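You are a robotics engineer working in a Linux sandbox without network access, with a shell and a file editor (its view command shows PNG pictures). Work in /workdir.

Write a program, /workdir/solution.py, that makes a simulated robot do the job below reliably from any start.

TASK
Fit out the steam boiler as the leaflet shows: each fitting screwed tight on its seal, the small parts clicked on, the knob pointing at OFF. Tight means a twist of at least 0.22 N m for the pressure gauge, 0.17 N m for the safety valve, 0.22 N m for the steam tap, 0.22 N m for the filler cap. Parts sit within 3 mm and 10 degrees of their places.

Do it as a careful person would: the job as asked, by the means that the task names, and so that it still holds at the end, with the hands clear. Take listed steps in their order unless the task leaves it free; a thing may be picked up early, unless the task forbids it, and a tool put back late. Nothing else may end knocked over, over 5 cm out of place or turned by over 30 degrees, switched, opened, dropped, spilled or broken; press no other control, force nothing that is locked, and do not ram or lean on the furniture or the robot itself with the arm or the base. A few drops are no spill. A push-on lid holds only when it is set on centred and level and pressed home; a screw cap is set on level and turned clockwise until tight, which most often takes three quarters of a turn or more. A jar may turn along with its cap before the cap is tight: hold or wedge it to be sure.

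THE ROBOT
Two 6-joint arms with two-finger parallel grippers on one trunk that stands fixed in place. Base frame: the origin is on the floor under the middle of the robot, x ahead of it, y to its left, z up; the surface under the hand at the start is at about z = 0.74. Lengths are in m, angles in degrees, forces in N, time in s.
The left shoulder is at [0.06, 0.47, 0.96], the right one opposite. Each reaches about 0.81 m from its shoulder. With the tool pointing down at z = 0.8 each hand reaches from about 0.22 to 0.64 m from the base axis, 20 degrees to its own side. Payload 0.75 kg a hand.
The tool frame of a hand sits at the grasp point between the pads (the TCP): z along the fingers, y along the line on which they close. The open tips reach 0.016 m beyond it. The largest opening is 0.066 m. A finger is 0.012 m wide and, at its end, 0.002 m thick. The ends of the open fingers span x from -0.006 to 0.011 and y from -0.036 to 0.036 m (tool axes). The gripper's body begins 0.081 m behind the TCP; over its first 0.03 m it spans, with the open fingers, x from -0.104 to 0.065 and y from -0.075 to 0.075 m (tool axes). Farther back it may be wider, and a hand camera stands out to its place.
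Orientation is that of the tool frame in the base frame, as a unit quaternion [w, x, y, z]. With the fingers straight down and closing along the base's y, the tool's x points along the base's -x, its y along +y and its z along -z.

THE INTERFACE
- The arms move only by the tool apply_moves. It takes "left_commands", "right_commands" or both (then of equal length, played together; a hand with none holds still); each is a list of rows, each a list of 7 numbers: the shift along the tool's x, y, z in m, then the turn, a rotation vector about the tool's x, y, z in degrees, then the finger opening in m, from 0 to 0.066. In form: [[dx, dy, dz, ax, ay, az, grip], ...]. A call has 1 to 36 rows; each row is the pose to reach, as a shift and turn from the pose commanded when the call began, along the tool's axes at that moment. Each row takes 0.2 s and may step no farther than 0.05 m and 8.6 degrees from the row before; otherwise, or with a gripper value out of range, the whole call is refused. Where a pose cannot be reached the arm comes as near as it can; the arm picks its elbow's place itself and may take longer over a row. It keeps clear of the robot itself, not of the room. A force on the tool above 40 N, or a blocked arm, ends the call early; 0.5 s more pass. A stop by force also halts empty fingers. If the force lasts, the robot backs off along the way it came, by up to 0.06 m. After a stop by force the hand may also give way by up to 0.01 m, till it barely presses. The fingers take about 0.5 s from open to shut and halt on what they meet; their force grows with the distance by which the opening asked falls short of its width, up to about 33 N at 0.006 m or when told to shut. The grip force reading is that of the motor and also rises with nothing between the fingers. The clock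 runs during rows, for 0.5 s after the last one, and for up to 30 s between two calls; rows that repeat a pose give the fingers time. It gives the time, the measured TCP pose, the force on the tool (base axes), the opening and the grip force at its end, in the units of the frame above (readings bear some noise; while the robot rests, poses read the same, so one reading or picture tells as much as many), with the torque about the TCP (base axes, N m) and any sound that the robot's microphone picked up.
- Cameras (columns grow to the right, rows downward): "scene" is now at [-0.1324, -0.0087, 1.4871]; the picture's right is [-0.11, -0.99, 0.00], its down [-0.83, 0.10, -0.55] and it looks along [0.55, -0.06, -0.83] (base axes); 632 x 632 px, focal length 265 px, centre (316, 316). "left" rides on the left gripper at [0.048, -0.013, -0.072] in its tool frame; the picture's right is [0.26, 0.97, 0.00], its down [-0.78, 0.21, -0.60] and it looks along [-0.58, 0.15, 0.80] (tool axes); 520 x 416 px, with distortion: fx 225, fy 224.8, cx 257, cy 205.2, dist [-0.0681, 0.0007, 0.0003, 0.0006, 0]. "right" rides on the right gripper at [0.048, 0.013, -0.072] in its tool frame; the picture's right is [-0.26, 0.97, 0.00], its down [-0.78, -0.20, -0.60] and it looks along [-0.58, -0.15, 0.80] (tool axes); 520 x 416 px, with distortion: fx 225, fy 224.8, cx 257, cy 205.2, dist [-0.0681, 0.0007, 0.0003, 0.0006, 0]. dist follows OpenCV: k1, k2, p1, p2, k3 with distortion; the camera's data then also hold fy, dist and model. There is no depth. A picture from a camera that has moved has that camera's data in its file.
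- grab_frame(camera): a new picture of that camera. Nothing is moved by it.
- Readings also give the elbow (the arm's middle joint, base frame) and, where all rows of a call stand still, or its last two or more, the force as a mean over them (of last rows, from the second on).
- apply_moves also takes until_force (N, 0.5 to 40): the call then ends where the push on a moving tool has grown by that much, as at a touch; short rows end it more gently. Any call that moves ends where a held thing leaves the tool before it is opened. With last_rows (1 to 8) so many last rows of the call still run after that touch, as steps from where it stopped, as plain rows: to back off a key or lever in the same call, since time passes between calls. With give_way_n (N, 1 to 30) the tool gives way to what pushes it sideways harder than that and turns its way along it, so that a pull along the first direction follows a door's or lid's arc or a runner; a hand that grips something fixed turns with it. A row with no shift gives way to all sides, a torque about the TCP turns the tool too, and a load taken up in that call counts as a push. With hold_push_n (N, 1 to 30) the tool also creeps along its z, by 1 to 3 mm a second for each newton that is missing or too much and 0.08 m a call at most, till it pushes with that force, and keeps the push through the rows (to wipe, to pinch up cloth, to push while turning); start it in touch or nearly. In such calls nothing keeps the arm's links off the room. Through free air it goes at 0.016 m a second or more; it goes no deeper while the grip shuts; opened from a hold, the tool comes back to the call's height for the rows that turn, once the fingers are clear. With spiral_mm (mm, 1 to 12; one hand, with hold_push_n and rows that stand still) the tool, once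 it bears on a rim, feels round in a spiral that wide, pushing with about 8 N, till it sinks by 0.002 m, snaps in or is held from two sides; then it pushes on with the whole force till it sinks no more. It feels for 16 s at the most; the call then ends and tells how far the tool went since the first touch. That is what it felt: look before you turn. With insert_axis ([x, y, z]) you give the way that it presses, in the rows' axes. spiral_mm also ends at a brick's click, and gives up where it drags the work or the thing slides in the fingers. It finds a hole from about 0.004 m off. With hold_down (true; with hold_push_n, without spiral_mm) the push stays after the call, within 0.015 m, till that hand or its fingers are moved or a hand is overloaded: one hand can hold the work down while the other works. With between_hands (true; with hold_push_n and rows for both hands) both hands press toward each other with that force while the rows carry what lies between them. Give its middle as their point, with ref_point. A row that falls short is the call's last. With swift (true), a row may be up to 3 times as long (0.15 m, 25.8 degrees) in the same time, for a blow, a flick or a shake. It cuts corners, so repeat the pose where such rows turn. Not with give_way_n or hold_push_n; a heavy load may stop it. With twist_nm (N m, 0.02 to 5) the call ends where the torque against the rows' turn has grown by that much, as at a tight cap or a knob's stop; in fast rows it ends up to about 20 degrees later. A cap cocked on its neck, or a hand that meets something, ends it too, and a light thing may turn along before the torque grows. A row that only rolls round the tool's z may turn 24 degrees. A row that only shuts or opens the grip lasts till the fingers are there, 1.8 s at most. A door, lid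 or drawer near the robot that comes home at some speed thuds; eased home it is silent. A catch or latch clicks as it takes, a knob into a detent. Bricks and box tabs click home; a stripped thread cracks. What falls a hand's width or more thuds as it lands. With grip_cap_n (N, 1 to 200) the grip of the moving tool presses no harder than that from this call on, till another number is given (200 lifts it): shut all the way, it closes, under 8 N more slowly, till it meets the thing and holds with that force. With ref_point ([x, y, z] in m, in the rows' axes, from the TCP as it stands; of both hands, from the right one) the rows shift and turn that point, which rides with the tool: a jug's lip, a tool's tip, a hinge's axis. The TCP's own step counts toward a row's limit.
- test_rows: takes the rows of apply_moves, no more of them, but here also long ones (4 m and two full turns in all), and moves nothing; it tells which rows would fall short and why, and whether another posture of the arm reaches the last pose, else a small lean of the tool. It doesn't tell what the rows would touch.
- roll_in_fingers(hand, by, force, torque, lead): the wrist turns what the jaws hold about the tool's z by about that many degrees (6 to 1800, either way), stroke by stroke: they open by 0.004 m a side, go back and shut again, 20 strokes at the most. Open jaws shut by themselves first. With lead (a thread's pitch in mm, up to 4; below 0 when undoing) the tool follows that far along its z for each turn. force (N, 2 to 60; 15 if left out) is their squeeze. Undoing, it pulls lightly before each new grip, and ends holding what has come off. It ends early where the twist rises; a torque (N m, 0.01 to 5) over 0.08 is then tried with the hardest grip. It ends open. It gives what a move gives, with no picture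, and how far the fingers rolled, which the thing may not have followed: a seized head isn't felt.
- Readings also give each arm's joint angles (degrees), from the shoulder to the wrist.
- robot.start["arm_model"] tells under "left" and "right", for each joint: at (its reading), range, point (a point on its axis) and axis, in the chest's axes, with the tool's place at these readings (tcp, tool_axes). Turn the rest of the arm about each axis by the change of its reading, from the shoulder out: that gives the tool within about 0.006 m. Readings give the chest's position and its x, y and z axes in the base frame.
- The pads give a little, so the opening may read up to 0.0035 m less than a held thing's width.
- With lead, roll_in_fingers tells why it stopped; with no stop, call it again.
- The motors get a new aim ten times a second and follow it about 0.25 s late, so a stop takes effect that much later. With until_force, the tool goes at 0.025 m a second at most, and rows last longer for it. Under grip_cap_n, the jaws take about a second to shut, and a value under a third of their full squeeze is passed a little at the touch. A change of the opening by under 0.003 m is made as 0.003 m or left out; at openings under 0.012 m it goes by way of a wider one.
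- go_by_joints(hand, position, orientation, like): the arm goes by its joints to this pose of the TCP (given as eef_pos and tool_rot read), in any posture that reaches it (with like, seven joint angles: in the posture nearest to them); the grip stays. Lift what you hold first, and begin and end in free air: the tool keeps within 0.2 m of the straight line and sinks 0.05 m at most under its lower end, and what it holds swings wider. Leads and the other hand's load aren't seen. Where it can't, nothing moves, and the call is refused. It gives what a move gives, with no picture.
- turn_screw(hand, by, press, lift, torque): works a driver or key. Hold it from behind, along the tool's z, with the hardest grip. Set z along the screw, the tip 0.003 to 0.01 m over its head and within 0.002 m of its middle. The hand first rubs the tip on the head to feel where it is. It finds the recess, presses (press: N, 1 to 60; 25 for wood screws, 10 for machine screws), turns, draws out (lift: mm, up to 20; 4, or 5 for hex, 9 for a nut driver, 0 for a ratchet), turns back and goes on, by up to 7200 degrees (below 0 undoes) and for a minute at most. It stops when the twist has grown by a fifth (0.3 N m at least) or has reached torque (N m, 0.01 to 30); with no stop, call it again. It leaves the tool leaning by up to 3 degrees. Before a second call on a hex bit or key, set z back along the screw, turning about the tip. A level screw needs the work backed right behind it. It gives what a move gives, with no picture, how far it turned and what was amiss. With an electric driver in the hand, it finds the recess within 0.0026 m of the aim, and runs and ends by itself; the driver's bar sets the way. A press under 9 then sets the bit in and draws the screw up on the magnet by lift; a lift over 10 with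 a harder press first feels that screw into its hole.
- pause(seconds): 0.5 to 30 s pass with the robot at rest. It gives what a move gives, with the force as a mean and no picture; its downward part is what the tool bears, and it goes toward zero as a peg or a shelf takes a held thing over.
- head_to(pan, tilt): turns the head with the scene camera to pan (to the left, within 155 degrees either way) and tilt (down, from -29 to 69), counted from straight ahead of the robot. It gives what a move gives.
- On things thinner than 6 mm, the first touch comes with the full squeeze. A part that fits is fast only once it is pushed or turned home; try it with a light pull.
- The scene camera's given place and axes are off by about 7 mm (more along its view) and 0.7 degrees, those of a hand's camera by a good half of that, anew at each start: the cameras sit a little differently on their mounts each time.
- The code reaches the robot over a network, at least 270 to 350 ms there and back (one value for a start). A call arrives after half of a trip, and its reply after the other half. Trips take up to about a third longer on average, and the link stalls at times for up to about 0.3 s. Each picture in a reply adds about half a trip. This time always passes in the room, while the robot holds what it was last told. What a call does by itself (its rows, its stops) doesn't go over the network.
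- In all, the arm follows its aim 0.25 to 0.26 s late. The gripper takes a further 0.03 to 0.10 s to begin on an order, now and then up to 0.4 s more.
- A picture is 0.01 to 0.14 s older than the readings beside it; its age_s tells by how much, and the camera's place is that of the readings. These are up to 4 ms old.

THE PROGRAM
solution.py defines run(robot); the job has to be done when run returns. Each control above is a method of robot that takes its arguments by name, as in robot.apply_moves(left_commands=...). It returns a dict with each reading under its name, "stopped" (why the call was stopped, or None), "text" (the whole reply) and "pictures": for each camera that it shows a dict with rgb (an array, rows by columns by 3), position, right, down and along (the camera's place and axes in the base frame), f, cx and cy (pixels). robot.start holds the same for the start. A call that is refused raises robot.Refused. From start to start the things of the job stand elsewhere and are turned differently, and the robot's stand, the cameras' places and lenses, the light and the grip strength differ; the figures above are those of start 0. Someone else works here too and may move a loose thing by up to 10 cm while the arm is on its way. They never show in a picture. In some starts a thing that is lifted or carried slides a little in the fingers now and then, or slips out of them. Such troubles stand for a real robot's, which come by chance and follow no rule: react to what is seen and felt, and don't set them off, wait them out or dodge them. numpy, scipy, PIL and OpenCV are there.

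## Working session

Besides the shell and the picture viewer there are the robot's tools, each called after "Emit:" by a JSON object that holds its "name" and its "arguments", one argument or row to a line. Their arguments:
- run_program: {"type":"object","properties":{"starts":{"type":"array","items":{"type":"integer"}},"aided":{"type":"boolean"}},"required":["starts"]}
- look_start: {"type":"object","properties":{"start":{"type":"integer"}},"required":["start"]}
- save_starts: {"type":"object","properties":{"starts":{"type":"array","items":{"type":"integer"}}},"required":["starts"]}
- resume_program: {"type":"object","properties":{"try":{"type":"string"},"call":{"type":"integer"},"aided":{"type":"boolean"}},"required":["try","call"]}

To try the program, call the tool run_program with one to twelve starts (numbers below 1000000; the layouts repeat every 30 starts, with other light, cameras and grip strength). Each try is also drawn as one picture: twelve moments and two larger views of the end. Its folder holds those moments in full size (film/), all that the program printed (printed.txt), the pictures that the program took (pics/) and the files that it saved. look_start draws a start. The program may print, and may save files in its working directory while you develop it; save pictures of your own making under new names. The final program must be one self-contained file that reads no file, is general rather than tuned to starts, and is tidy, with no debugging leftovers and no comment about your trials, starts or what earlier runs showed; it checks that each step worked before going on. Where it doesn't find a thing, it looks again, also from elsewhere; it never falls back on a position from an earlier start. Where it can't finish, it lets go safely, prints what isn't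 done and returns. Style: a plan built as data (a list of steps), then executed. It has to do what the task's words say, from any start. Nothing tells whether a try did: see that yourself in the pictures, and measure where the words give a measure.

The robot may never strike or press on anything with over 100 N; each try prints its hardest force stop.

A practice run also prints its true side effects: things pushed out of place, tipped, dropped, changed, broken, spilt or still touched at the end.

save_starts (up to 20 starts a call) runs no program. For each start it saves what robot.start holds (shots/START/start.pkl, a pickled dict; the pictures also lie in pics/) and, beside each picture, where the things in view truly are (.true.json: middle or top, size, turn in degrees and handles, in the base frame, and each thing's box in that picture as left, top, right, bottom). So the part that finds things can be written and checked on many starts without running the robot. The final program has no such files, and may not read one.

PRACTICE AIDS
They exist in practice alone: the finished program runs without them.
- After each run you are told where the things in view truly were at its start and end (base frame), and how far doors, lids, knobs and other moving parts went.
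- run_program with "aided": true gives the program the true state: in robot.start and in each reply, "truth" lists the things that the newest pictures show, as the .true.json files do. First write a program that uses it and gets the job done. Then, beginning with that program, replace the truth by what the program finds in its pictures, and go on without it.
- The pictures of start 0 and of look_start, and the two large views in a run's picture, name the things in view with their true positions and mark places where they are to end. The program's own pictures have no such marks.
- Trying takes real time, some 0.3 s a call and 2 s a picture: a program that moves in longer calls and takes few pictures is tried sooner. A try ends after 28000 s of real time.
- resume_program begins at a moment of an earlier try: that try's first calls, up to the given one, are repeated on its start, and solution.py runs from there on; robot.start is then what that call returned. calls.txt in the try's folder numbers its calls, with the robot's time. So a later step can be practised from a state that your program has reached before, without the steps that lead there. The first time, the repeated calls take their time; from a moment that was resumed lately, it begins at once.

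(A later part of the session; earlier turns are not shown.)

```bash
cd /workdir; cat src/b_arm.py; cat dev/hlp.py dev/e27.py dev/e29.py dev/fl.sh dev/sec.sh
```

```text
# ---------------------------------------------------------------------------- the arms
# Joints: waist, shoulder, elbow, forearm roll, wrist pitch, wrist roll.

SIDES = ('left', 'right')
SIGN = {'left': 1, 'right': -1}
SHOULDER = {side: np.array([0.06, 0.47 * SIGN[side], 0.96]) for side in SIDES}
UPPER_ARM, CRANK, FOREARM, HAND = np.hypot(0.3, 0.06), np.degrees(np.arctan2(0.06, 0.3)), 0.3, 0.2
LOWEST = np.array([-110, -70, 27, -160, 15, -168.0])
HIGHEST = np.array([110, 68, 165, 160, 119, 168.0])
STIFFNESS = np.array([120, 200, 400, 58, 200, 20.0])  # N m per radian
STRAIN = 18  # N upward, a reading that the joints' friction does not account for
STRETCHED = 43  # an elbow angle below which its friction reads as a force that may stop a slow move
WIDE = 0.066
TIP = np.array([0.0043, 0.0, 0.016])
RUB_LINES = np.array([0, 0, 0.7, 1.3, 1.9, 2.5, 3, 1.5, 0, -0.7, -1.3, -1.9, -2.5, -3, -3]) * MM


class Trouble(Exception):
    """A step went otherwise than planned."""


class Crowded(Trouble):
    """There is no room to pass a thing from hand to hand."""


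class Hopeless(Trouble):
    """A trouble that another try would not mend."""


def forward(side, q):
    """The tool pose at joint angles q."""
    q = np.moveaxis(np.asarray(q, float), -1, 0)
    return (shift(*SHOULDER[side]) @ rot('z', q[0]) @ rot('y', q[1]) @ shift(0.06, 0, 0.3) @ rot('y', q[2])
            @ shift(z=FOREARM) @ rot('z', q[3]) @ rot('y', q[4]) @ rot('z', q[5]) @ shift(z=HAND))


def solve(side, T):
    """The joint angles for tool pose T, with the elbow up and the wrist bent down."""
    wrist = T[..., :3, 3] - HAND * T[..., :3, 2] - SHOULDER[side]
    cosine = ((wrist ** 2).sum(-1) - UPPER_ARM ** 2 - FOREARM ** 2) / (2 * UPPER_ARM * FOREARM)
    bend = np.arccos(np.clip(cosine, -1, 1))
    pitch = np.arctan2(norm(wrist[..., :2], axis=-1), wrist[..., 2]) \
        - np.arctan2(FOREARM * np.sin(bend), UPPER_ARM + FOREARM * np.cos(bend))
    waist, shoulder, elbow = heading(wrist), np.degrees(pitch) - CRANK, np.degrees(bend) + CRANK
    M = rot('y', -shoulder - elbow) @ rot('z', -waist) @ T
    return np.stack([waist, shoulder, elbow, heading(M[..., :2, 2]), tilt_of(M),
                     heading(M[..., 2, :2] * [-1, 1])], -1)


def slack(q):
    """Degrees left to the nearest working limit of a joint; negative beyond one."""
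    return np.minimum(q - LOWEST, HIGHEST - q).min(-1)


def jacobian(side, q, point):
    """How a point on the tool shifts, and the tool turns, for a degree of each joint."""
    T = forward(side, np.vstack([q, q + 0.01 * np.eye(6)])) @ pose(point)
    return np.stack([gap(moved, T[0]) * 100 for moved in T[1:]], 1)


def stiff_step(side, q, point, move):
    """The joint step that shifts a point on the tool while the elbow stays still."""
    return np.linalg.pinv(jacobian(side, q, point)[:3] * [1, 1, 0, 1, 1, 0]) @ move


def nominal_mount(side):
    s = SIGN[side]
    axes = np.array([[0.2572 * s, 0.9663, 0], [-0.7755, 0.2064 * s, -0.5966], [-0.5765, 0.1534 * s, 0.8026]])
    return pose([0.048, -0.013 * s, -0.072], Rotation.from_matrix(axes.T).as_matrix())


def servo_model(q):
    """How far each joint sags from its aim, and how far friction makes it trail."""
    _, shoulder, elbow, roll, pitch, _ = np.moveaxis(np.radians(q), -1, 0)
    sine, cosine = np.sin(shoulder + elbow), np.cos(shoulder + elbow)
    upper, fore, one = 0.06 * np.cos(shoulder) + 0.3 * np.sin(shoulder), 0.3 * sine, np.ones(np.shape(roll))
    hand = HAND * (sine * np.cos(pitch) + cosine * np.sin(pitch) * np.cos(roll))
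    sag = [0 * one, 0.03 + 3.83 * upper + 2.31 * fore + 1.71 * hand, -0.35 + 2.43 * fore + 0.19 * hand,
           -2.7 * HAND * sine * np.sin(pitch) * np.sin(roll), 1.2 * hand, 0 * one]
    friction = [0.12 * one, 0.5 + 1.46 * upper + 1.36 * fore + 0.51 * hand, 0.05 + 1.68 * fore - 1.92 * hand,
                0.2 * one, 0.3 * one, 0.25 * one]
    return np.stack(sag, -1), np.stack(friction, -1)


class Arm:
    """One arm: what it was told, what it reads, and where it truly is."""

    def __init__(self, robot, side, pair):
        self.robot, self.side, self.pair = robot, side, pair
        self.offset = np.zeros(6)
        self.mount, self.stand = nominal_mount(side), np.eye(4)
        self.aim, self.in_step = None, False
        self.lean = np.zeros(6)
        self.grip = self.spread = WIDE
        self.held = self.grasp = self.in_hand = None
        self.clicks = 0
        self.take_reading(robot.start)

    def take_reading(self, reply):
        w, x, y, z = reply[self.side + '_tool_rot']
        read = pose(reply[self.side + '_eef_pos'], Rotation.from_quat([x, y, z, w]).as_matrix())
        self.read = solve(self.side, read)
        self.width, self.squeeze = reply[self.side + '_gripper_width'], reply[self.side + '_grasp_force']
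        self.force, self.torque = (np.array(reply[self.side + name]) for name in ('_contact_force', '_ft_torque'))
        self.stop, self.reply = reply['stopped'] or '', reply
        self.in_step &= not self.stop  # a stop of either arm resets what both were told
        self.clicks += bool(re.search('heard.*(snap|click)', reply['text']))

    def call(self, control, **arguments):
        try:
            reply = getattr(self.robot, control)(**arguments)
        except self.robot.Refused as refusal:
            raise Trouble(f'the {self.side} arm refused a move: {refusal}') from refusal
        for arm in self.pair.values():
            arm.take_reading(reply)

    @property
    def cradling(self):
        return self.held is not None and self.grasp.hold.loose

    @property
    def misled(self):
        """Whether the last stop may have been brought on by the joints' friction alone."""
        return 'force' in self.stop and self.q[2] < STRETCHED and self.force[2] < STRAIN

    @property
    def q(self):
        return self.read + self.offset

    @property
    def tool(self):
        return self.tool_at(self.q)

    def tool_at(self, q):
        return self.stand @ forward(self.side, q)

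    def joints_for(self, T):
        return solve(self.side, inverse(self.stand) @ T)

    def jump(self, q):
        """Goes by the joints through free air, which also makes the commanded pose known."""
        aim = q - self.offset - servo_model(q)[0]
        T = forward(self.side, aim)
        x, y, z, w = Rotation.from_matrix(T[:3, :3]).as_quat()
        like = np.insert(aim * [-SIGN[self.side], 1, 1, -SIGN[self.side], 1, -SIGN[self.side]], 2, 0)
        self.call('go_by_joints', hand=self.side, position=T[:3, 3].tolist(), orientation=[w, x, y, z],
                  like=like.tolist())
        self.aim = self.read - servo_model(self.q)[0] if self.stop else aim
        self.in_step, self.lean = not self.stop, np.zeros(6)

    def command(self, aims, pace=1.0, wait=0, **options):
        """Plays a path of commanded joint angles; pace is the share of the top speed."""
        aims = np.vstack([self.aim, aims])
        T = forward(self.side, aims)
        swing = Rotation.from_matrix(np.swapaxes(T[:-1, :3, :3], 1, 2) @ T[1:, :3, :3]).magnitude()
        lengths = np.maximum.reduce([norm(np.diff(T[:, :3, 3], axis=0), axis=1) / 0.042, np.degrees(swing) / 7.6,
                                     np.abs(np.diff(aims, axis=0)).max(1) / 10]) / pace
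        lengths = np.maximum(lengths, -np.diff(aims[:, 2]) / np.interp(aims[1:, 2], (50, 85), (3, 10)))  # stretch slowly
        clock = np.r_[0, np.cumsum(lengths + 1e-9)]
        ticks = np.linspace(0, clock[-1], int(clock[-1]) + 2)[1:]
        aims = np.stack([np.interp(ticks, clock, joint) for joint in aims.T], 1)
        aims = np.vstack([aims, np.tile(aims[-1], (wait, 1))])
        while len(aims):
            steps = inverse(forward(self.side, self.aim)) @ forward(self.side, aims[:36])
            turns = turn_of(steps[:, :3, :3])
            count = 1 + int(np.cumprod(norm(np.diff(turns, axis=0), axis=1) < 8.5).sum())
            rows = np.c_[steps[:, :3, 3], turns, np.full(len(steps), self.grip)][:count]
            lead = self.aim - self.read
            self.call('apply_moves', **{self.side + '_commands': rows.tolist()}, **options)
            if self.held is not None and self.grip > 0 and 'left the tool' in self.stop:  # a lightly held ring rattles
                row = re.search(r'row (\d+)', self.stop)
                aims, lean = aims[min(int(row[1]) if row else count, len(aims) - 1):], self.lean
                self.jump(self.q)
                self.lean = lean
            elif self.stop or 'out of reach' in self.reply['text']:
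                self.aim = self.read + (-servo_model(self.q)[0] if self.stop else np.clip(lead, -2, 2))
                self.in_step = False
                return False
            else:
                self.aim, aims = aims[count - 1], aims[count:]
        return True

    def insist(self, went):
        if not went:
            raise Trouble(f'the {self.side} arm was stopped: {self.stop or "out of reach"}')

    def follow(self, path, **options):
        """Leads the joints along a path of true angles, allowing for their sag and friction."""
        path = np.vstack([self.q, path])
        leans = [self.lean]
        for step in np.diff(path, axis=0):
            leans.append(np.clip(leans[-1] + step / 0.2, -1, 1))
        path, leans = np.insert(path, 1, path[0], 0), np.insert(leans, 1, leans[1], 0)
        sag, friction = servo_model(path)
        aims = path - self.offset - sag + 0.85 * friction * leans
        aims += (self.aim - aims[0]) * np.exp(-norm(path - path[0], axis=1, keepdims=True) / 40)
        self.lean = leans[-1]
        return self.command(aims[1:], **options)

    def glide(self, path, pace):
        """Follows a path through free air, taking it up again where the friction of a stretched arm has stopped it."""
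        for _ in range(5):
            if self.follow(path, pace=pace):
                return True
            path = path[min(np.abs(path - self.q).sum(1).argmin() + 1, len(path) - 1):]
            if not self.misled and not ('force' in self.stop and self.q[2] < 70 and path[-1, 2] < STRETCHED):
                break
            self.lean, pace = np.zeros(6), min(pace, 0.5)
        return False

    def slide(self, T, pace):
        """Moves the tool along a straight line."""
        path = self.joints_for(between(self.tool, T)[1:])
        if slack(path).min() < min(-5, slack(self.q) - 1):
            raise Trouble('the arm cannot reach that far')
        return self.glide(path, pace)

    def bear(self, T, point, force):
        """Aims at T, and beyond it by as much as makes a point on the tool push straight down with this force."""
        q = self.joints_for(T)
        sag, friction = servo_model(q)
        torques = np.degrees(jacobian(self.side, self.q, point)[:3]).T @ (-UP * force)
        lead = np.degrees(torques / STIFFNESS) + 0.85 * friction * np.eye(6)[1]
        return self.command([q - self.offset - sag + lead], pace=0.15)

    def relax(self):
        """Makes the arm carry just its own weight where it is."""
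        self.lean = np.zeros(6)
        self.command([self.read - servo_model(self.q)[0]], pace=0.3)
        self.check_aim()

    def check_aim(self):
        """An arm that bears on nothing is close to its aim, unless an overload has reset that without a word."""
        sag, friction = servo_model(self.q)
        if np.any(np.abs(self.read - sag - self.aim)[:3] > np.abs(friction[:3]) + 1.2):
            self.aim, self.in_step = self.read - sag, False

    def step_to(self, aim, way=1):
        """Takes a small step; a shoulder that is to go that way is first led to where it stops sticking."""
        if way * (aim[1] - self.aim[1]) > 0:
            sag, friction = servo_model(self.q)
            aim[1] += way * max(0, way * (self.read - sag - self.aim)[1] + 0.85 * friction[1])
            self.lean[1] = way
        self.insist(self.command([aim], wait=1) or self.misled)

    def step_down(self, error, drop, point):
        """Sinks by a step, and takes out most of what a point on the tool is off sideways and in its attitude."""
        aim = self.tool_at(self.aim)
        step = error * [0.6, 0.6, 0, 0.4, 0.4, 0.4] - drop * np.eye(6)[2]
        self.step_to(self.joints_for(nudge(aim, step, apply(aim, point))))

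    def inch(self, error, drop, point):
        """A finer step: down or up by the shoulder alone, and sideways by the wrist, which has the least play."""
        rates, step = jacobian(self.side, self.q, point)[:3], np.zeros(6)
        across = error[:2] * 0.9 / max(1, norm(error[:2]) / (2 * MM))
        way = np.sign(drop)
        step[1] = way * max(0, way * np.linalg.solve(rates[:, [1, 3, 4]], np.r_[across, -drop])[0])
        step[3:5] = np.linalg.solve(rates[:2, 3:5], across - rates[:2, 1] * step[1])
        self.step_to(self.aim + np.clip(step, -3, 3), way)

    def twist(self, T):
        """The torque on the hand about the axis of pose T, with the joints' friction in it."""
        return (self.torque + np.cross(self.tool[:3, 3] - T[:3, 3], self.force)) @ T[:3, 2]

    def error(self, T, point):
        return gap(T @ pose(point), self.tool @ pose(point))

    def home_in(self, T, point, across):
        """Comes down on T till a point on the tool is no farther off sideways than that, or a few steps at that
        height have not got it there."""
        heights = []
        while len(heights) < 18 and np.sum(np.less(heights, 3 * MM)) < 10 and self.force[2] < STRAIN:
            error = self.error(T, point)
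            heights.append(-error[2])
            if heights[-1] < MM and norm(error[:2]) < across:
                return
            if heights[-1] > 3 * MM and len(heights) > 4 and heights[-5] - heights[-1] < 1.2 * MM:
                break
            drop = np.clip(0.65 * heights[-1], 0, (6 if heights[-1] > 0.012 else 3.5) * MM) * (heights[-1] > 0.6 * MM)
            (self.step_down if heights[-1] > 4 * MM and self.q[2] > STRETCHED else self.inch)(error, drop, point)
        if self.error(T, point)[2] < -4 * MM:
            raise Trouble(f'something is in the way of the {self.side} hand')

    def sink(self, T, point, patience=3):
        """Sinks toward T till it is there or bears lightly on something; returns the height left."""
        heights = [-self.error(T, point)[2]]
        while heights[-1] > 0.5 * MM and self.force[2] < STRAIN \
                and (len(heights) <= patience or heights[-1 - patience] - heights[-1] > 1.5 * MM):
            self.inch(self.error(T, point), np.clip(heights[-1], 1.2 * MM, 2.5 * MM), point)
            heights.append(-self.error(T, point)[2])
        return heights[-1]

    def creep(self, goal, point):
        """Leads a point on the tool toward a goal in small steps, minding its height most and its track least.
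        The elbow stays still, and the shoulder, which moves in jerks, is spared."""
        error = goal - apply(self.tool, point)
        way = unit(error)
        care = 0.4 * np.eye(3) + 0.6 * np.outer(way, way) + np.outer(UP, UP)
        for _ in range(int(norm(error) / (4 * MM)) + 3):
            if error @ way > 2 * MM:
                rates = np.vstack([care @ jacobian(self.side, self.q, point)[:3], np.diag([1, 8, 999, 1, 1, 999]) * MM])
                move = 0.6 * error + way * (min(error @ way, 6 * MM) - 0.6 * error @ way)
                step = np.linalg.pinv(rates)[:, :3] @ care @ move
                self.step_to(self.aim + step, np.sign(step[1]) * (abs(step[1]) > 0.25))
                error = goal - apply(self.tool, point)

    def ease_up(self, height, point):
        """Lifts a point on the tool straight up, step by step."""
        T = above(self.tool, height)
        for _ in range(10):
            if self.error(T, point)[2] > 0:
                self.inch(self.error(T, point), -3 * MM, point)

    def rub(self, T, point):
        """Rubs a point on the tool to and fro over T, line by line, till it drops; returns T moved to that place.
        The shoulder stays as it is, and so does its light push."""
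        along = unit(self.tool[:3, 1] * [1, 1, 0])
        axes, weights = np.array([np.cross(along, UP), along]), np.array([5000] * 3 + [1] * 3)
        moves = (np.linalg.pinv(weights[:, None] * jacobian(self.side, self.q, point) * [1, 0, 1, 1, 1, 1]) * weights)[:, :3]
        first = error = self.error(T, point)
        aim, lag, play = self.aim + moves @ (first[:3] * [1, 1, 0]), 0.0, np.array([2.5, -2.5]) * MM
        for i, line in enumerate(RUB_LINES):
            wanted = np.array([line, (-1) ** i * 3 * MM])
            self.insist(self.command([aim + moves @ axes.T @ (wanted + [lag, play[i % 2]])], pace=0.06))
            error = self.error(T, point)
            if error[2] - first[2] > 1.6 * MM:
                break
            short = wanted + axes @ error[:3]
            lag, play[i % 2] = np.clip([lag + 0.6 * short[0], play[i % 2] + short[1]], -0.009, 0.009)
        self.insist(self.command([aim - moves @ (error[:3] * [1, 1, 0])], pace=0.1))
        return pose(-error[:3] * [1, 1, 0]) @ T

    def push(self, T, point, hardest, enough=99):
        """Pushes down ever harder, till there is a click or it bears at T with enough force; returns the height
        left."""
        force, clicks, counter = 3, self.clicks, np.zeros(3)
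        left = self.sink(T, point)
        while force <= hardest and self.clicks == clicks:
            went = self.bear(pose(counter) @ above(T, left - 0.002), point, force)
            error = self.error(T, point)[:3]
            before, left, counter = left, -error[2], np.clip(counter + error * [0.7, 0.7, 0], -0.005, 0.005)
            if not went or left < -2.5 * MM or left < 2 * MM and before - left < 0.3 * MM and force >= enough:
                break
            force += 3 * (before - left < 2.5 * MM)
        self.relax()
        return left
def fresh(robot,ck=None):
    W=Fitter(robot)
    if ck: load(W,ck)
    else: W.survey();save(W,'survey');print('missing',[n for n,t in W.things.items() if t.T is None])
    return W
def held(W): return W.arms['left' if W.arms['left'].held else 'right']
def simple(W,names=None,stop=False,limit=5500,plan=None):
    out=[];broken=set()
    for step in plan or PLAN:
        ready=step.action is Fitter.lay_ready;tag=('ready ' if ready else '')+step.part
        if (names is None or step.part in names) and not W.things[step.part].fitted and W.robot.time<limit and step.site not in broken:
            c=ncalls();print('==',tag,'t%.0f c%d'%(W.robot.time,c));CUR[0]=step.part
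            try:
                ok=W.carry_out(step)
                if ok and ncalls()>c: save(W,tag.replace(' ','_'))
                if not ok: print('FAILED',tag);attempt(W.withdraw)
            except Exception: print(traceback.format_exc());ok=False;out.append('EXC')
            if not ok and not ready: broken.add(step.site)
            if not ok or W.things[step.part].misses or ready and ncalls()>c: out.append('%s %s'%(tag,'FAILED' if not ok else '+%d'%W.things[step.part].misses))
            if stop and not ok: break
    attempt(W.withdraw);s='END t%.0f cpu %.0f c%d %s'%(W.robot.time,time.process_time(),ncalls(),'; '.join(out));say(s);print(s)
NAMES=[s.part for s in FITTING]
@hook(Handler,'pry')
def _(old,W,th,under):
    print(' pry %s c%d'%(th.name,ncalls()),tr(W,th.name),tr(W,'seal board'))
    try: old(W,th,under)
    finally: print('  pried c%d'%ncalls(),None if th.T is None else ((th.centre*1e3).round(),round(tilt_of(th.T))),tr(W,th.name),tr(W,'seal board'))
@hook(Arm,'creep')
def _(old,arm,g,p):
    far=norm((g-apply(arm.tool,p))[:2]);c=ncalls();Z=[];st=arm.step_to
    def f(*a): st(*a);Z.append(round((apply(arm.tool,p)-g)[2]*1e3))
    arm.step_to=f
    try: old(arm,g,p)
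    finally: del arm.step_to
    if far>.02: print('   creep c%d'%ncalls(),((apply(arm.tool,p)-g)*1e3).round(),Z,'F%.0f'%norm(arm.force))
@hook(Arm,'check_aim')
def _(old,arm):
    a=arm.aim;old(arm)
    if arm.aim is not a: print('   aim lost c%d'%ncalls(),caller(),(arm.aim-a).round(1))
def main(robot):
    simple(fresh(robot),limit=5000)
def main(robot):
    global TRIES;TRIES=4
    simple(fresh(robot),plan=PLAN[:10])
#!/bin/bash
cd /workdir; date; grep -E ', try |^FAILED|Traceback' runs/$1_*/trace.txt | sed "s#runs/$1_start##; s#/trace.txt##" | cut -c1-140; grep -c '^  shove' runs/$1_*/trace.txt | sed "s#runs/$1_start##; s#/trace.txt##" | tr '\n' ' '
#!/bin/bash
# sec.sh RUN_startNN 'part'
awk -v p="== $2" 'index($0,"==")==1{on=index($0,p)==1} on' /workdir/runs/$1/trace.txt | grep -v '^  turn' | cut -c1-${3:-190}
```

```bash
cd /workdir; dev/sec.sh 100_start206 'ready steam tap' 170 | head -120; cat dev/off.py
```

```text
== ready steam tap t128 c53
 take safety valve c56 right hold 0 lean 10 [0.328, -0.324, 0.753] y61.0 t89
  held c74 w23.9 g33 [0.81, 0.79] [-0.1 -0.1 -2.   5.7  0.9  0.8] [0.327, -0.325, 0.791] y47.0 t89
  set c86 [338.  -4. 750.] t92 [0.334, -0.003, 0.752] y-95.0 t90
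 take safety valve c86 left hold 0 lean 7 [0.334, -0.003, 0.752] y-95.0 t90
  held c97 w23.9 g34 [0.7, 0.69] [ 0.  -0.   0.7  9.1  0.1 -0.2] [0.332, -0.001, 0.785] y-77.0 t89
  set c109 [388. 323. 752.] t90 [0.395, 0.327, 0.753] y-65.0 t90
 take safety valve c109 left hold 2 lean 45 [0.395, 0.327, 0.753] y-65.0 t90
  held c120 w27.3 g34 [0.81, 0.81] [-0.4  0.1  0.5 -1.5  0.4 -1.5] [0.395, 0.327, 0.79] y-48.0 t90
  shove steam tap c120 t306 [634.   4. 751.] tilt 96 [0.636, 0.003, 0.751] y-16.0 t95 16.7 left rake way -75 h16
  sink c132 n5 [-2.9  1.9 -0.7 -0.1 -0.8] w27.3 F28 [0.636, 0.003, 0.751] y-16.0 t95 
   creep c139 [-4. -1.  2.] [-4, 2, 2, 2, 1, 1, 2] F14
!! 143 stopped in row 2 (left hand): the force on the tool passed its limit at 40 N (the readings
!! 145 stopped in row 2 (left hand): the force on the tool passed its limit at 40 N (the readings
!! 148 stopped in row 2 (left hand): the force on the tool passed its limit at 40 N (the readings
!! 154 stopped in row 2 (left hand): the force on the tool passed its limit at 40 N (the readings
!! 155 stopped in row 2 (left hand): the force on the tool passed its limit at 40 N (the readings
steam tap, try 1: no free way for the left arm
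  set c167 [388. 323. 753.] t89 [0.394, 0.324, 0.752] y-59.0 t90
 take safety valve c189 left hold 0 lean 3 [0.394, 0.324, 0.752] y-59.0 t90
  held c202 w23.6 g33 [0.81, 0.82] [ 1.  -0.  -0.  -1.3 -0.1  0.3] [0.391, 0.325, 0.788] y-48.0 t91
  set c214 [339.   0. 751.] t90 [0.333, 0.001, 0.753] y0.0 t89
 take safety valve c214 right hold 0 lean 1 [0.333, 0.001, 0.753] y0.0 t89
  held c226 w23.9 g33 [0.72, 0.72] [ 0.7 -0.1  0.1  4.2 -0.1 -0.3] [0.333, 0.001, 0.79] y38.0 t90
  set c239 [ 449. -408.  752.] t90 [0.455, -0.405, 0.752] y-56.0 t90
 take safety valve c239 right hold 2 lean 45 [0.455, -0.405, 0.752] y-56.0 t90
  held c250 w27.3 g33 [0.74, 0.67] [-0.7 -0.1  0.3  1.8 -0.   3.3] [0.458, -0.405, 0.791] y-62.0 t90
  shove steam tap c250 t576 [636. -13. 760.] tilt 95 [0.642, -0.014, 0.751] y-37.0 t95 9.8 right rake way -60 h20
  sink c262 n6 [ 2.1  0.5  0.   1.5 -1.3] w27.3 F24 [0.642, -0.014, 0.751] y-37.0 t95 
   creep c269 [ 3.  1. -2.] [0, -1, -2, -4, -4, -2, -2] F26
!! 275 stopped in row 2 (right hand): the force on the tool passed its limit at 40 N (the reading
!! 279 stopped in row 2 (right hand): the force on the tool passed its limit at 40 N (the reading
   aim lost c285 travel [-0.1  2.9 -1.7  0.2  0.9 -0. ]
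!! 287 stopped in row 6 (right hand): the force on the tool passed its limit at 40 N (the reading
!! 288 stopped in row 7 (right hand): the force on the tool passed its limit at 40 N (the reading
!! 289 stopped in row 5 (right hand): the force on the tool passed its limit at 40 N (the reading
!! 290 stopped in row 4 (right hand): the force on the tool passed its limit at 40 N (the reading
!! 291 stopped in row 4 (right hand): the force on the tool passed its limit at 40 N (the reading
steam tap, try 2: the right arm was stopped: stopped in row 4 (right hand): the force on the tool passed its limit at 40 N (the readings are from after the stop); the com
!! 301 stopped in row 2 (right hand): the force on the tool passed its limit at 40 N (the reading
  set c304 [ 448. -410.  753.] t89 [0.449, -0.408, 0.753] y-67.0 t90
 take safety valve c330 right hold 0 lean 7 [0.449, -0.408, 0.753] y-67.0 t90
  held c345 w23.9 g32 [0.84, 0.83] [ 0.  -0.   0.2 -9.1  0.2 -0.2] [0.447, -0.408, 0.79] y-48.0 t91
  set c356 [340.   4. 752.] t90 [0.335, 0.005, 0.752] y-89.0 t90
 take safety valve c356 left hold 0 lean 1 [0.335, 0.005, 0.752] y-89.0 t90
  held c371 w23.9 g33 [0.73, 0.71] [  0.3  -0.1  -0.4 -15.9  -0.   -0.3] [0.333, 0.007, 0.787] y-83.0 t90
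  set c383 [400. 336. 752.] t91 [0.404, 0.342, 0.752] y146.0 t90
 take safety valve c383 left hold 2 lean 45 [0.404, 0.342, 0.752] y146.0 t90
  held c395 w27.3 g33 [0.8, 0.73] [-0.6 -0.1  0.3 -0.1  0.3  1.8] [0.403, 0.342, 0.789] y139.0 t90
  shove steam tap c395 t886 [661. -32. 751.] tilt 94 [0.664, -0.03, 0.751] y-19.0 t95 14.7 left rake way -90 h26
  sink c412 n11 [-1.1  0.7 -3.4 -2.1  0.3] w27.3 F32 [0.664, -0.03, 0.751] y-19.0 t95 
   creep c421 [-13. -10.   3.] [-2, -1, 0, 0, -1, 1, 2, 2, 3] F14
   creep c427 [ 3. -1. -2.] [0, 0, -1, -1, -1, -2] F5
!! 432 stopped in row 2 (left hand): the force on the tool passed its limit at 40 N (the readings
!! 435 stopped in row 2 (left hand): the force on the tool passed its limit at 40 N (the readings
!! 437 stopped in row 2 (left hand): the force on the tool passed its limit at 40 N (the readings
!! 441 stopped in row 3 (left hand): the force on the tool passed its limit at 40 N (the readings
   aim lost c445 travel [-0.1 -2.2  1.7 -0.2 -0.3 -0.5]
  set c463 [400. 335. 753.] t89 [0.404, 0.339, 0.753] y-140.0 t89
 take safety valve c464 left hold 0 lean 1 [0.404, 0.339, 0.753] y-140.0 t89
  held c478 w23.9 g33 [0.83, 0.83] [ 0.4  0.  -0.  -2.9 -0.1  0.5] [0.398, 0.341, 0.788] y-26.0 t91
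  set c489 [343.  -2. 751.] t90 [0.346, 0.003, 0.752] y148.0 t90
 take safety valve c489 right hold 2 lean 47 [0.346, 0.003, 0.752] y148.0 t90
steam tap, try 3: the right arm was stopped: stopped in row 14 (right hand): the held thing left the tool; the commanded pose is now the measured one
 take safety valve c530 right hold 2 lean 55 [0.336, -0.009, 0.753] y-135.0 t89
  held c542 w27.0 g33 [0.5, 0.5] [ 0.5 -0.  -0.3  4.2  0.2 -7.2] [0.339, -0.008, 0.789] y173.0 t90
  shove steam tap c542 t1172 [657. -54. 760.] tilt 95 [0.663, -0.052, 0.751] y17.0 t95 16.0 right rake way 90 h25
  sink c553 n6 [-1.  -0.3  0.3  1.  -1.3] w26.7 F10 [0.663, -0.052, 0.751] y17.0 t95 
   creep c560 [-3. -1.  2.] [-1, -2, -4, -2, 0, 2, 2] F3
!! 565 stopped in row 2 (right hand): the force on the tool passed its limit at 40 N (the reading
!! 569 stopped in row 2 (right hand): the force on the tool passed its limit at 40 N (the reading
!! 573 stopped in row 2 (right hand): the force on the tool passed its limit at 40 N (the reading
!! 575 stopped in row 2 (right hand): the force on the tool passed its limit at 40 N (the reading
  set c596 [ 448. -408.  753.] t89 [0.453, -0.402, 0.753] y-175.0 t90
 take safety valve c597 right hold 2 lean 46 [0.452, -0.402, 0.753] y175.0 t90
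  held c607 w27.3 g33 [0.71, 0.7] [-0.9 -0.   0.9 -0.5  0.5 -1.2] [0.452, -0.402, 0.791] y173.0 t90
  set c619 [ 449. -409.  753.] t89 [0.455, -0.406, 0.753] y-93.0 t90
 take safety valve c620 right hold 2 lean 46 [0.455, -0.406, 0.753] y-93.0 t90
  held c634 w27.3 g33 [0.72, 0.69] [-0.5 -0.   0.6  1.  -0.8 -0.7] [0.458, -0.408, 0.791] y-101.0 t90
  set c643 [ 449. -413.  753.] t89 [0.451, -0.41, 0.753] y-118.0 t89
 take safety valve c644 right hold 2 lean 46 [0.451, -0.41, 0.753] y-118.0 t89
  held c656 w27.6 g33 [0.75, 0.7] [ 0.7 -0.   0.3  1.3 -0.6 -0.7] [0.454, -0.411, 0.792] y-166.0 t90
  shove steam tap c656 t1407 [667. -34. 751.] tilt 94 [0.666, -0.037, 0.751] y19.0 t95 17.5 right rake way 90 h17
  sink c669 n6 [-2.3 -0.7 -0.3  0.1  0.4] w27.3 F36 [0.666, -0.037, 0.751] y19.0 t95 
   creep c676 [-5. -0.  1.] [1, 1, 2, 0, 1, 2, 1] F13
!! 685 stopped in row 2 (right hand): the force on the tool passed its limit at 40 N (the reading
!! 687 stopped in row 2 (right hand): the force on the tool passed its limit at 40 N (the reading
!! 707 stopped in row 2 (right hand): the force on the tool passed its limit at 42 N (the reading
  set c710 [ 448. -414.  753.] t89 [0.45, -0.417, 0.753] y118.0 t90
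steam tap, try 4: no hand can get at the steam tap
steam tap, try 5: no hand can get at the steam tap
steam tap, try 6: no hand can get at the steam tap
   aim lost c736 travel [-0.   0.7  1.5  0.6 -0.8 -0.8]
 take safety valve c746 right hold 2 lean 47 [0.45, -0.417, 0.753] y118.0 t90
  held c758 w27.3 g33 [0.71, 0.71] [-0.1  0.2  0.1 -2.5 -0.3 -3.7] [0.453, -0.417, 0.792] y114.0 t90
  set c770 [ 449. -407.  753.] t89 [0.455, -0.405, 0.753] y-154.0 t89
 take safety valve c771 right hold 2 lean 46 [0.455, -0.405, 0.753] y-154.0 t89
  held c782 w27.3 g32 [0.75, 0.65] [-0.2  0.   1.   0.9 -0.3 -0.8] [0.458, -0.406, 0.793] y171.0 t89
!! 789 stopped in row 2 (right hand): the force on the tool passed its limit at 40 N (the reading
  set c792 [ 448. -409.  753.] t89 [0.455, -0.407, 0.753] y-65.0 t90
 take safety valve c794 right hold 2 lean 46 [0.455, -0.407, 0.753] y-65.0 t90
  held c806 w27.3 g33 [0.74, 0.73] [-0.6  0.1  0.2  3.2 -0.3  1.9] [0.459, -0.408, 0.791] y-56.0 t90
!! 814 stopped in row 1 (right hand): the force on the tool passed its limit at 40 N (the reading
  set c815 [ 447. -411.  753.] t89 [0.452, -0.409, 0.753] y-70.0 t90
 take safety valve c817 right hold 2 lean 46 [0.452, -0.409, 0.753] y-70.0 t90
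  held c828 w27.6 g33 [0.75, 0.74] [-0.4  0.1 -0.3  2.7 -0.5  0.4] [0.455, -0.41, 0.792] y-76.0 t90
 take safety valve c835 right hold 2 lean 45 [0.421, -0.438, 0.753] y-49.0 t90
steam tap, try 7: the safety valve is not where it was
steam tap, try 8: no hand can get at the steam tap
steam tap, try 9: no hand can get at the steam tap
steam tap, try 10: no hand can get at the steam tap
FAILED ready steam tap
== ready steam tap t2028 c876
steam tap, try 1: no hand can get at the steam tap
steam tap, try 2: no hand can get at the steam tap
 take safety valve c893 right hold 2 lean 46 [0.421, -0.438, 0.753] y-49.0 t90
  held c906 w27.3 g33 [0.74, 0.73] [-0.7  0.  -0.2 -1.3  0.2 -2.9] [0.422, -0.438, 0.79] y-49.0 t90
  shove steam tap c906 t2120 [662. -19. 760.] tilt 97 [0.668, -0.019, 0.751] y19.0 t95 15.2 right rake way 90 h30
  sink c925 n13 [ 0.4  0.3 -1.3  1.   0.1] w27.3 F37 [0.668, -0.019, 0.751] y19.0 t95 
   creep c932 [-7. -0.  2.] [0, 0, 3, 0, 1, 1, 2] F5
"""offline world: W,V=world(run,ck); V(call) -> view"""
from lib import *
TN=lambda n:n.replace('blue stopper','blue outlet stopper').replace(' lens',' lamp lens')
def world(run,ck='survey',base=0):
    L,P=pics(run);d=pickle.load(open('/workdir/runs/%s/ck_%s.pkl'%((run,ck) if ':' not in ck else tuple(ck.split(':'))),'rb'))
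    class R: start=L[0][2]
    W=Fitter(R());W.adopt(d['errors'],d['doubt']);W.boiler_guess,W.leaflet=d['boiler_guess'],d['leaflet'];W.tints=d.get('tints',W.tints)
    for n,(T,f) in d['things'].items(): W.things[n].T,W.things[n].fitted=T,f
    for s,(p,m) in d['first'].items(): v=W.first_views[s]=View(p);v.side,v.width,v.held,v.window=s,WIDE,None,None
    W.cnt=np.cumsum([not n.startswith('note') and n!='start' for n,_,_ in L])+base;W.L,W.P=L,P
    def V(c):
        i,cam,p,last,tr=[p for p in P if W.cnt[p[0]]<=int(c) and p[1]!='scene'][-1];arm=W.arms[cam];arm.take_reading(last)
        v=View(p,W.tints[cam]);v.side,v.read,v.width,v.held,v.in_hand,v.window,v.truth,v.call=cam,arm.read,arm.width,None,None,None,tr,W.cnt[i];return v
    return W,V
def show(W,v,th,T,label='',size=250):
    o=Outline(v,th.shape,inverse(W.camera(v))@T,W.hand_bodies(v),2);h=size/2
    uv=v.project(apply(inverse(W.camera(v))@T,th.shape.corners));lo,hi=uv.min(0),uv.max(0);m=(lo+hi)/2;k=h/(max((hi-lo).max(),30)*.9)
    im=cv2.warpAffine(v.rgb[:,:,::-1].copy(),np.array([[k,0,h-k*m[0]],[0,k,h-k*m[1]]]),(size,size),flags=cv2.INTER_CUBIC)
    if o.count:
        for q,g in zip(v.project(o.points),o.weight*(np.abs(o.offset)<.8)): cv2.circle(im,tuple(((q-m)*k+h).round().astype(int)),1,(255,255,0) if g>.25 else (255,0,255),-1)
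    im=np.ascontiguousarray(im[::-1,::-1]);cv2.putText(im,label,(3,14),0,.5,(255,255,255),1);return im
def brief(th,T): return None if T is None else '%s t%.0f h%.0f'%((apply(T,th.shape.centre)*1e3).round(),tilt_of(T),heading(T[:3,2]))
```

```bash
cd /workdir; cat src/c_space.py; sed -n 1,211p src/f_things.py | grep -n "class Thing" -A70 | head -130
```

```text
# ---------------------------------------------------------------------------- free space

TABLE = 0.74


class Bulk:
    """A box or an upright cylinder in its own frame, for keeping clear of."""

    def __init__(self, T, half, round_=False):
        self.T, self.half, self.round = T, np.asarray(half, float), round_
        self.back, self.radius = inverse(T), norm(half)

    def moved(self, T):
        return Bulk(T @ self.T, self.half, self.round)

    def distance(self, points):
        d = np.abs(points @ self.back[:3, :3].T + self.back[:3, 3])
        if self.round:
            d = np.stack([np.hypot(d[..., 0], d[..., 1]), d[..., 2]], -1)
        d -= self.half[-d.shape[-1]:]
        return norm(np.maximum(d, 0), axis=-1) + np.minimum(d.max(-1), 0)

    def surface(self):
        """Points spread over the outside."""
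        heights = np.linspace(-1, 1, int(self.half[2] / 0.006) + 2)
        angles = np.radians(np.arange(0, 360, 30))
        ring = np.c_[np.cos(angles), np.sin(angles)] if self.round else \
            np.array([(1, 1), (1, -1), (-1, 1), (-1, -1)])
        return apply(self.T, np.array([[x, y, z] for z in heights for x, y in ring]) * self.half)


def post(radius, low, high, at=(0, 0)):
    """A cylinder from sizes in mm."""
    return Bulk(shift(at[0] * MM, at[1] * MM, (low + high) / 2 * MM),
                np.array([radius, radius, (high - low) / 2]) * MM, True)


def slab(x, y, z):
    """A box from its spans in mm."""
    spans = np.array([x, y, z]) * MM
    return Bulk(pose(spans.mean(1)), np.diff(spans)[:, 0] / 2)


def finger_section(z):
    """The spans of a finger at z along the tool: across it, and outward from the half opening (mm)."""
    return [np.interp(z, [-55, 16], ends) for ends in ((-26.4, -0.65), (23.35, 9.17), (7.13, 0), (32.9, 1.93))]


def gripper_balls():
    """Balls (x, y, z, radius in mm) that cover one finger, and those that cover the rest of the hand."""
    finger = []
    for z in (16, 11, 5, -2, -10, -19, -29, -40, -52, -66):
        low, high, inner, outer = finger_section(z)
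        low, high, outer = (-21, 21, 28) if z < -60 else (low, 28, 28) if z < -45 else (low, high, outer)
        finger += [(x, y, z, (16 - z) * 0.04) for x in np.linspace(low, high, 3)
                   for y in ((inner, outer) if z > -15 else (inner, (inner + outer) / 2, outer))]
    body = [(x, y, -97, 19) for x in (-16, 16) for y in np.linspace(-62, 62, 7)]
    body += [(54, y, -81, 13) for y in (-15, 15)]
    body += [(x, y, z, 14) for x, z in ((-96, -110), (-78, -119), (-50, -118)) for y in (-10, 10)]
    body += [(x, y, z, 5) for x, z in ((-100, -96), (-83, -104), (-65, -112), (-109, -116)) for y in (-20, -7, 7, 20)]
    body += [(0, 0, -128, 30), (0, 0, -155, 32), (0, 0, -180, 35), (0, 0, -205, 35)]
    return np.array(finger) * MM, np.array(body) * MM


FINGER_BALLS, BODY_BALLS = gripper_balls()


def hand_balls(width):
    finger = FINGER_BALLS + [0, width / 2, 0, 0]
    return np.vstack([finger, finger * [1, -1, 1, 1], BODY_BALLS])


def clearance(tools, balls, bulks, enough=0.03):
    """For each tool pose, the least gap between the balls that ride on it and the table or a bulk."""
    tools = tools.reshape(-1, 4, 4)
    points = apply(tools, balls[:, :3])
    points[..., 2] += 2.5 * MM * (balls[:, 2] > 0.004)  # fingertips may come right down on what is below them
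    gaps = (points[..., 2] - TABLE - balls[:, 3]).min(1, initial=enough)
    coarse = apply(tools, np.array([(0, 0, -0.02), (0, 0, -0.13)]))
    reach = [np.max((norm(balls[:, :3] - (0, 0, z), axis=1) + balls[:, 3])[part], initial=0) + enough
             for z, part in ((-0.02, balls[:, 2] > -0.06), (-0.13, balls[:, 2] <= -0.06))]
    for bulk in bulks:
        near = (bulk.distance(coarse) < reach).any(1) & (gaps > -0.004)
        if near.any():
            gaps[near] = np.minimum(gaps[near], (bulk.distance(points[near]) - balls[:, 3]).min(1))
    return gaps


def joint_line(a, b):
    count = int(np.max(np.abs(b - a) * [1, 1, 0.8, 0.3, 0.35, 0.2]) / 1.5) + 2
    return np.linspace(a, b, count)


def lifted(arm, q, height):
    """The joint angles that put the tool that much higher, and nearer to the shoulder if need be."""
    T = arm.tool_at(q)
    inward = unit((SHOULDER[arm.side] - T[:3, 3]) * [1, 1, 0])
    options = arm.joints_for(np.array([pose(UP * height + inward * d) @ T for d in np.arange(0, 0.16, 0.005)]))
    return next((option for option in options if slack(option) > -4 and option[2] > min(q[2] - 8, 45)), q)


def route(arm, start, goal, balls, bulks, margin=0.025):
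    """A joint path that keeps a margin, less only where it leaves its start and nears its goal."""
    ends = arm.tool_at(np.array([start, goal]))
    end_gaps = clearance(ends, balls, bulks)

    def line_is_free(a, b):
        T = arm.tool_at(joint_line(a, b))
        wanted = [gap_ - 0.002 + 0.2 * norm(T[:, :3, 3] - end[:3, 3], axis=1) for gap_, end in zip(end_gaps, ends)]
        return np.all(clearance(T, balls, bulks) >= np.minimum(margin, np.minimum(*wanted)))

    heights = (0, 0.04, 0.08, 0.13, 0.19, 0.26)
    leaving, nearing = ([q if h == 0 else lifted(arm, q, h) for h in heights] for q in (start, goal))
    ways = [[start, leaving[i], nearing[j], goal] for i in range(6) for j in range(6)]
    ways.sort(key=lambda way: sum(len(joint_line(a, b)) for a, b in zip(way, way[1:])))
    rng = np.random.default_rng(0)
    for _ in range(40):
        via = (start + goal) / 2 + rng.normal(size=6) * [20, 12, 15, 20, 15, 20] + [0, -25, 10, 0, 0, 0]
        ways.append([start, leaving[rng.integers(4)], np.clip(via, LOWEST, HIGHEST), nearing[rng.integers(4)], goal])
    checked = {}
    for way in ways:
        for a, b in zip(way, way[1:]):
            key = a.tobytes() + b.tobytes()
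            if key not in checked:
                checked[key] = line_is_free(a, b)
            if not checked[key]:
                break
        else:
            return np.vstack([start] + [joint_line(a, b)[1:] for a, b in zip(way, way[1:])])
    return None
85:class Thing:
86-    """Something on the table: how it looks, the room it takes, and how a hand may take it."""
87-
88-    def __init__(self, name, colour, solids, bulks, tilts=(0,), period=0, holds=(), squeeze=30, spanner=None):
89-        self.name, self.colour, self.shape, self.bulks, self.holds = name, colour, Shape(*solids), bulks, holds
90-        self.tilts = tilts            # of its axis, in the poses in which it can rest; the usual one first
91-        self.habit = 0.1              # how much better a fit has to be to make an unusual tilt believed
92-        self.period = period          # its look repeats after this turn about its axis; 0 if it is round
93-        self.squeeze = squeeze        # N, with which it is carried
94-        self.spanner = spanner        # the hold with which it is pulled tight, if its first one would slip
95-        self.whole = self.shape       # what it looks like with all that it carries at the start
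96-        self.middle = self.patch(colour)
97-        self.clues = {colour: None}   # colours that give it away, each with the part to look for if not the whole
98-        if colour == PALE:            # a dial may face away, and then its foot shows
99-            self.clues[BRASS] = Shape(*(solid for solid in solids if solid.material != PALE))
100-        self.radius, _, self.height = self.shape.corners.max(0)
101-        self.is_ring = name in PEG_SEATS
102-        self.haunts, self.expected = [], []  # the poses in which it is looked for first: on its site, and where it was
103-        self.T, self.fitted, self.jammed, self.clicked = None, False, False, False
104-        self.misses, self.turned = 0, 0
105-        self.trying, self.failed = [], []  # the grasp in use, and those with which something went wrong
106-        self.tried_at = []                 # where it has not come up since it was last held or shoved
107-        if not self.is_ring:
108-            for hold in holds:
109-                gaps = clearance(shift(z=2) @ hold.tools, hand_balls(hold.opening(0.002)),
110-                                 [bulk.moved(shift(z=2)) for bulk in bulks])
111-                hold.fits &= gaps.reshape(hold.fits.shape) > 0
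112-
113-    def patch(self, colour):
114-        """The point on its axis round which it has this colour."""
115-        return UP * self.shape.skin[0][self.shape.skin[2] == colour, 2].mean()
116-
117-    @property
118-    def centre(self):
119-        return apply(self.T, self.middle)
120-
121-    def resting(self, tilt, x, y, floor):
122-        """Its pose when it rests at that tilt with its middle over x, y."""
123-        T = max(rot('y', tilt) @ rot('z', np.arange(0, 360, 30)) @ pose(-self.middle), key=self.lowest)
124-        return shift(x, y, floor - self.lowest(T)) @ T
125-
126-    def surface(self, T):
127-        """Points on its outside at pose T, as balls of no size."""
128-        points = np.vstack([bulk.moved(T).surface() for bulk in self.bulks])
129-        return np.c_[points, np.zeros(len(points))]
130-
131-    def lowest(self, T):
132-        return apply(T, self.shape.corners)[:, 2].min()
133-
134-
135-def seal(name, colour, inner, outer):
136-    """A small ring is cradled between the fingertips, a large one taken by its wall; one that leans, by its faces."""
137-    if inner < 8:
138-        holds = [Hold(low, 2 * outer - 2.1, depth, leans=(0, 55), loose=True) for low, depth in ((-4, 6), (0.2, 3))]
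139-    else:
140-        holds = [Hold(1.4, 6.5, 3, aside=s * (outer - 3.5), leans=(0, 55)) for s in (1, -1)]
141-    holds += [Hold(0.5, 5, 1.5, aside=s * (outer - 3), roll=s * 72, leans=(0, 0)) for s in (1, -1)]
142-    return Thing(name, colour, washer(colour, inner, outer, 4), [post(outer, 0, 4)], holds=holds, squeeze=20)
143-
144-
145-def lens(name, colour, radius):
146-    return Thing(name, colour, [drum(colour, radius - 0.2, 0, 17, 1.5)], [post(radius, 0, 17)], (0, 90, 180),
147-                 holds=[Hold(6, 2 * radius, high=15)])
148-
149-
150-SEAL_PEGS = {'black seal': ((-35, -35), 18.2), 'green seal': ((35, -35), 7.7), 'blue seal': ((35, 40), 4.0),
151-             'red seal': ((-35, 40), 5.7)}
152-PEG_SEAT = 0.022
153-PEG_SEATS = {name: shift(x * MM, y * MM, PEG_SEAT) for name, ((x, y), _) in SEAL_PEGS.items()}
154-FITTING_PEGS = [((40, 38), 18), ((-39, 39), 7.5), ((-39, -45), 4.5), ((40, -45), 6)]
155-RAKES = ('safety valve', 'steam tap')  # their last hold is the one for raking
```

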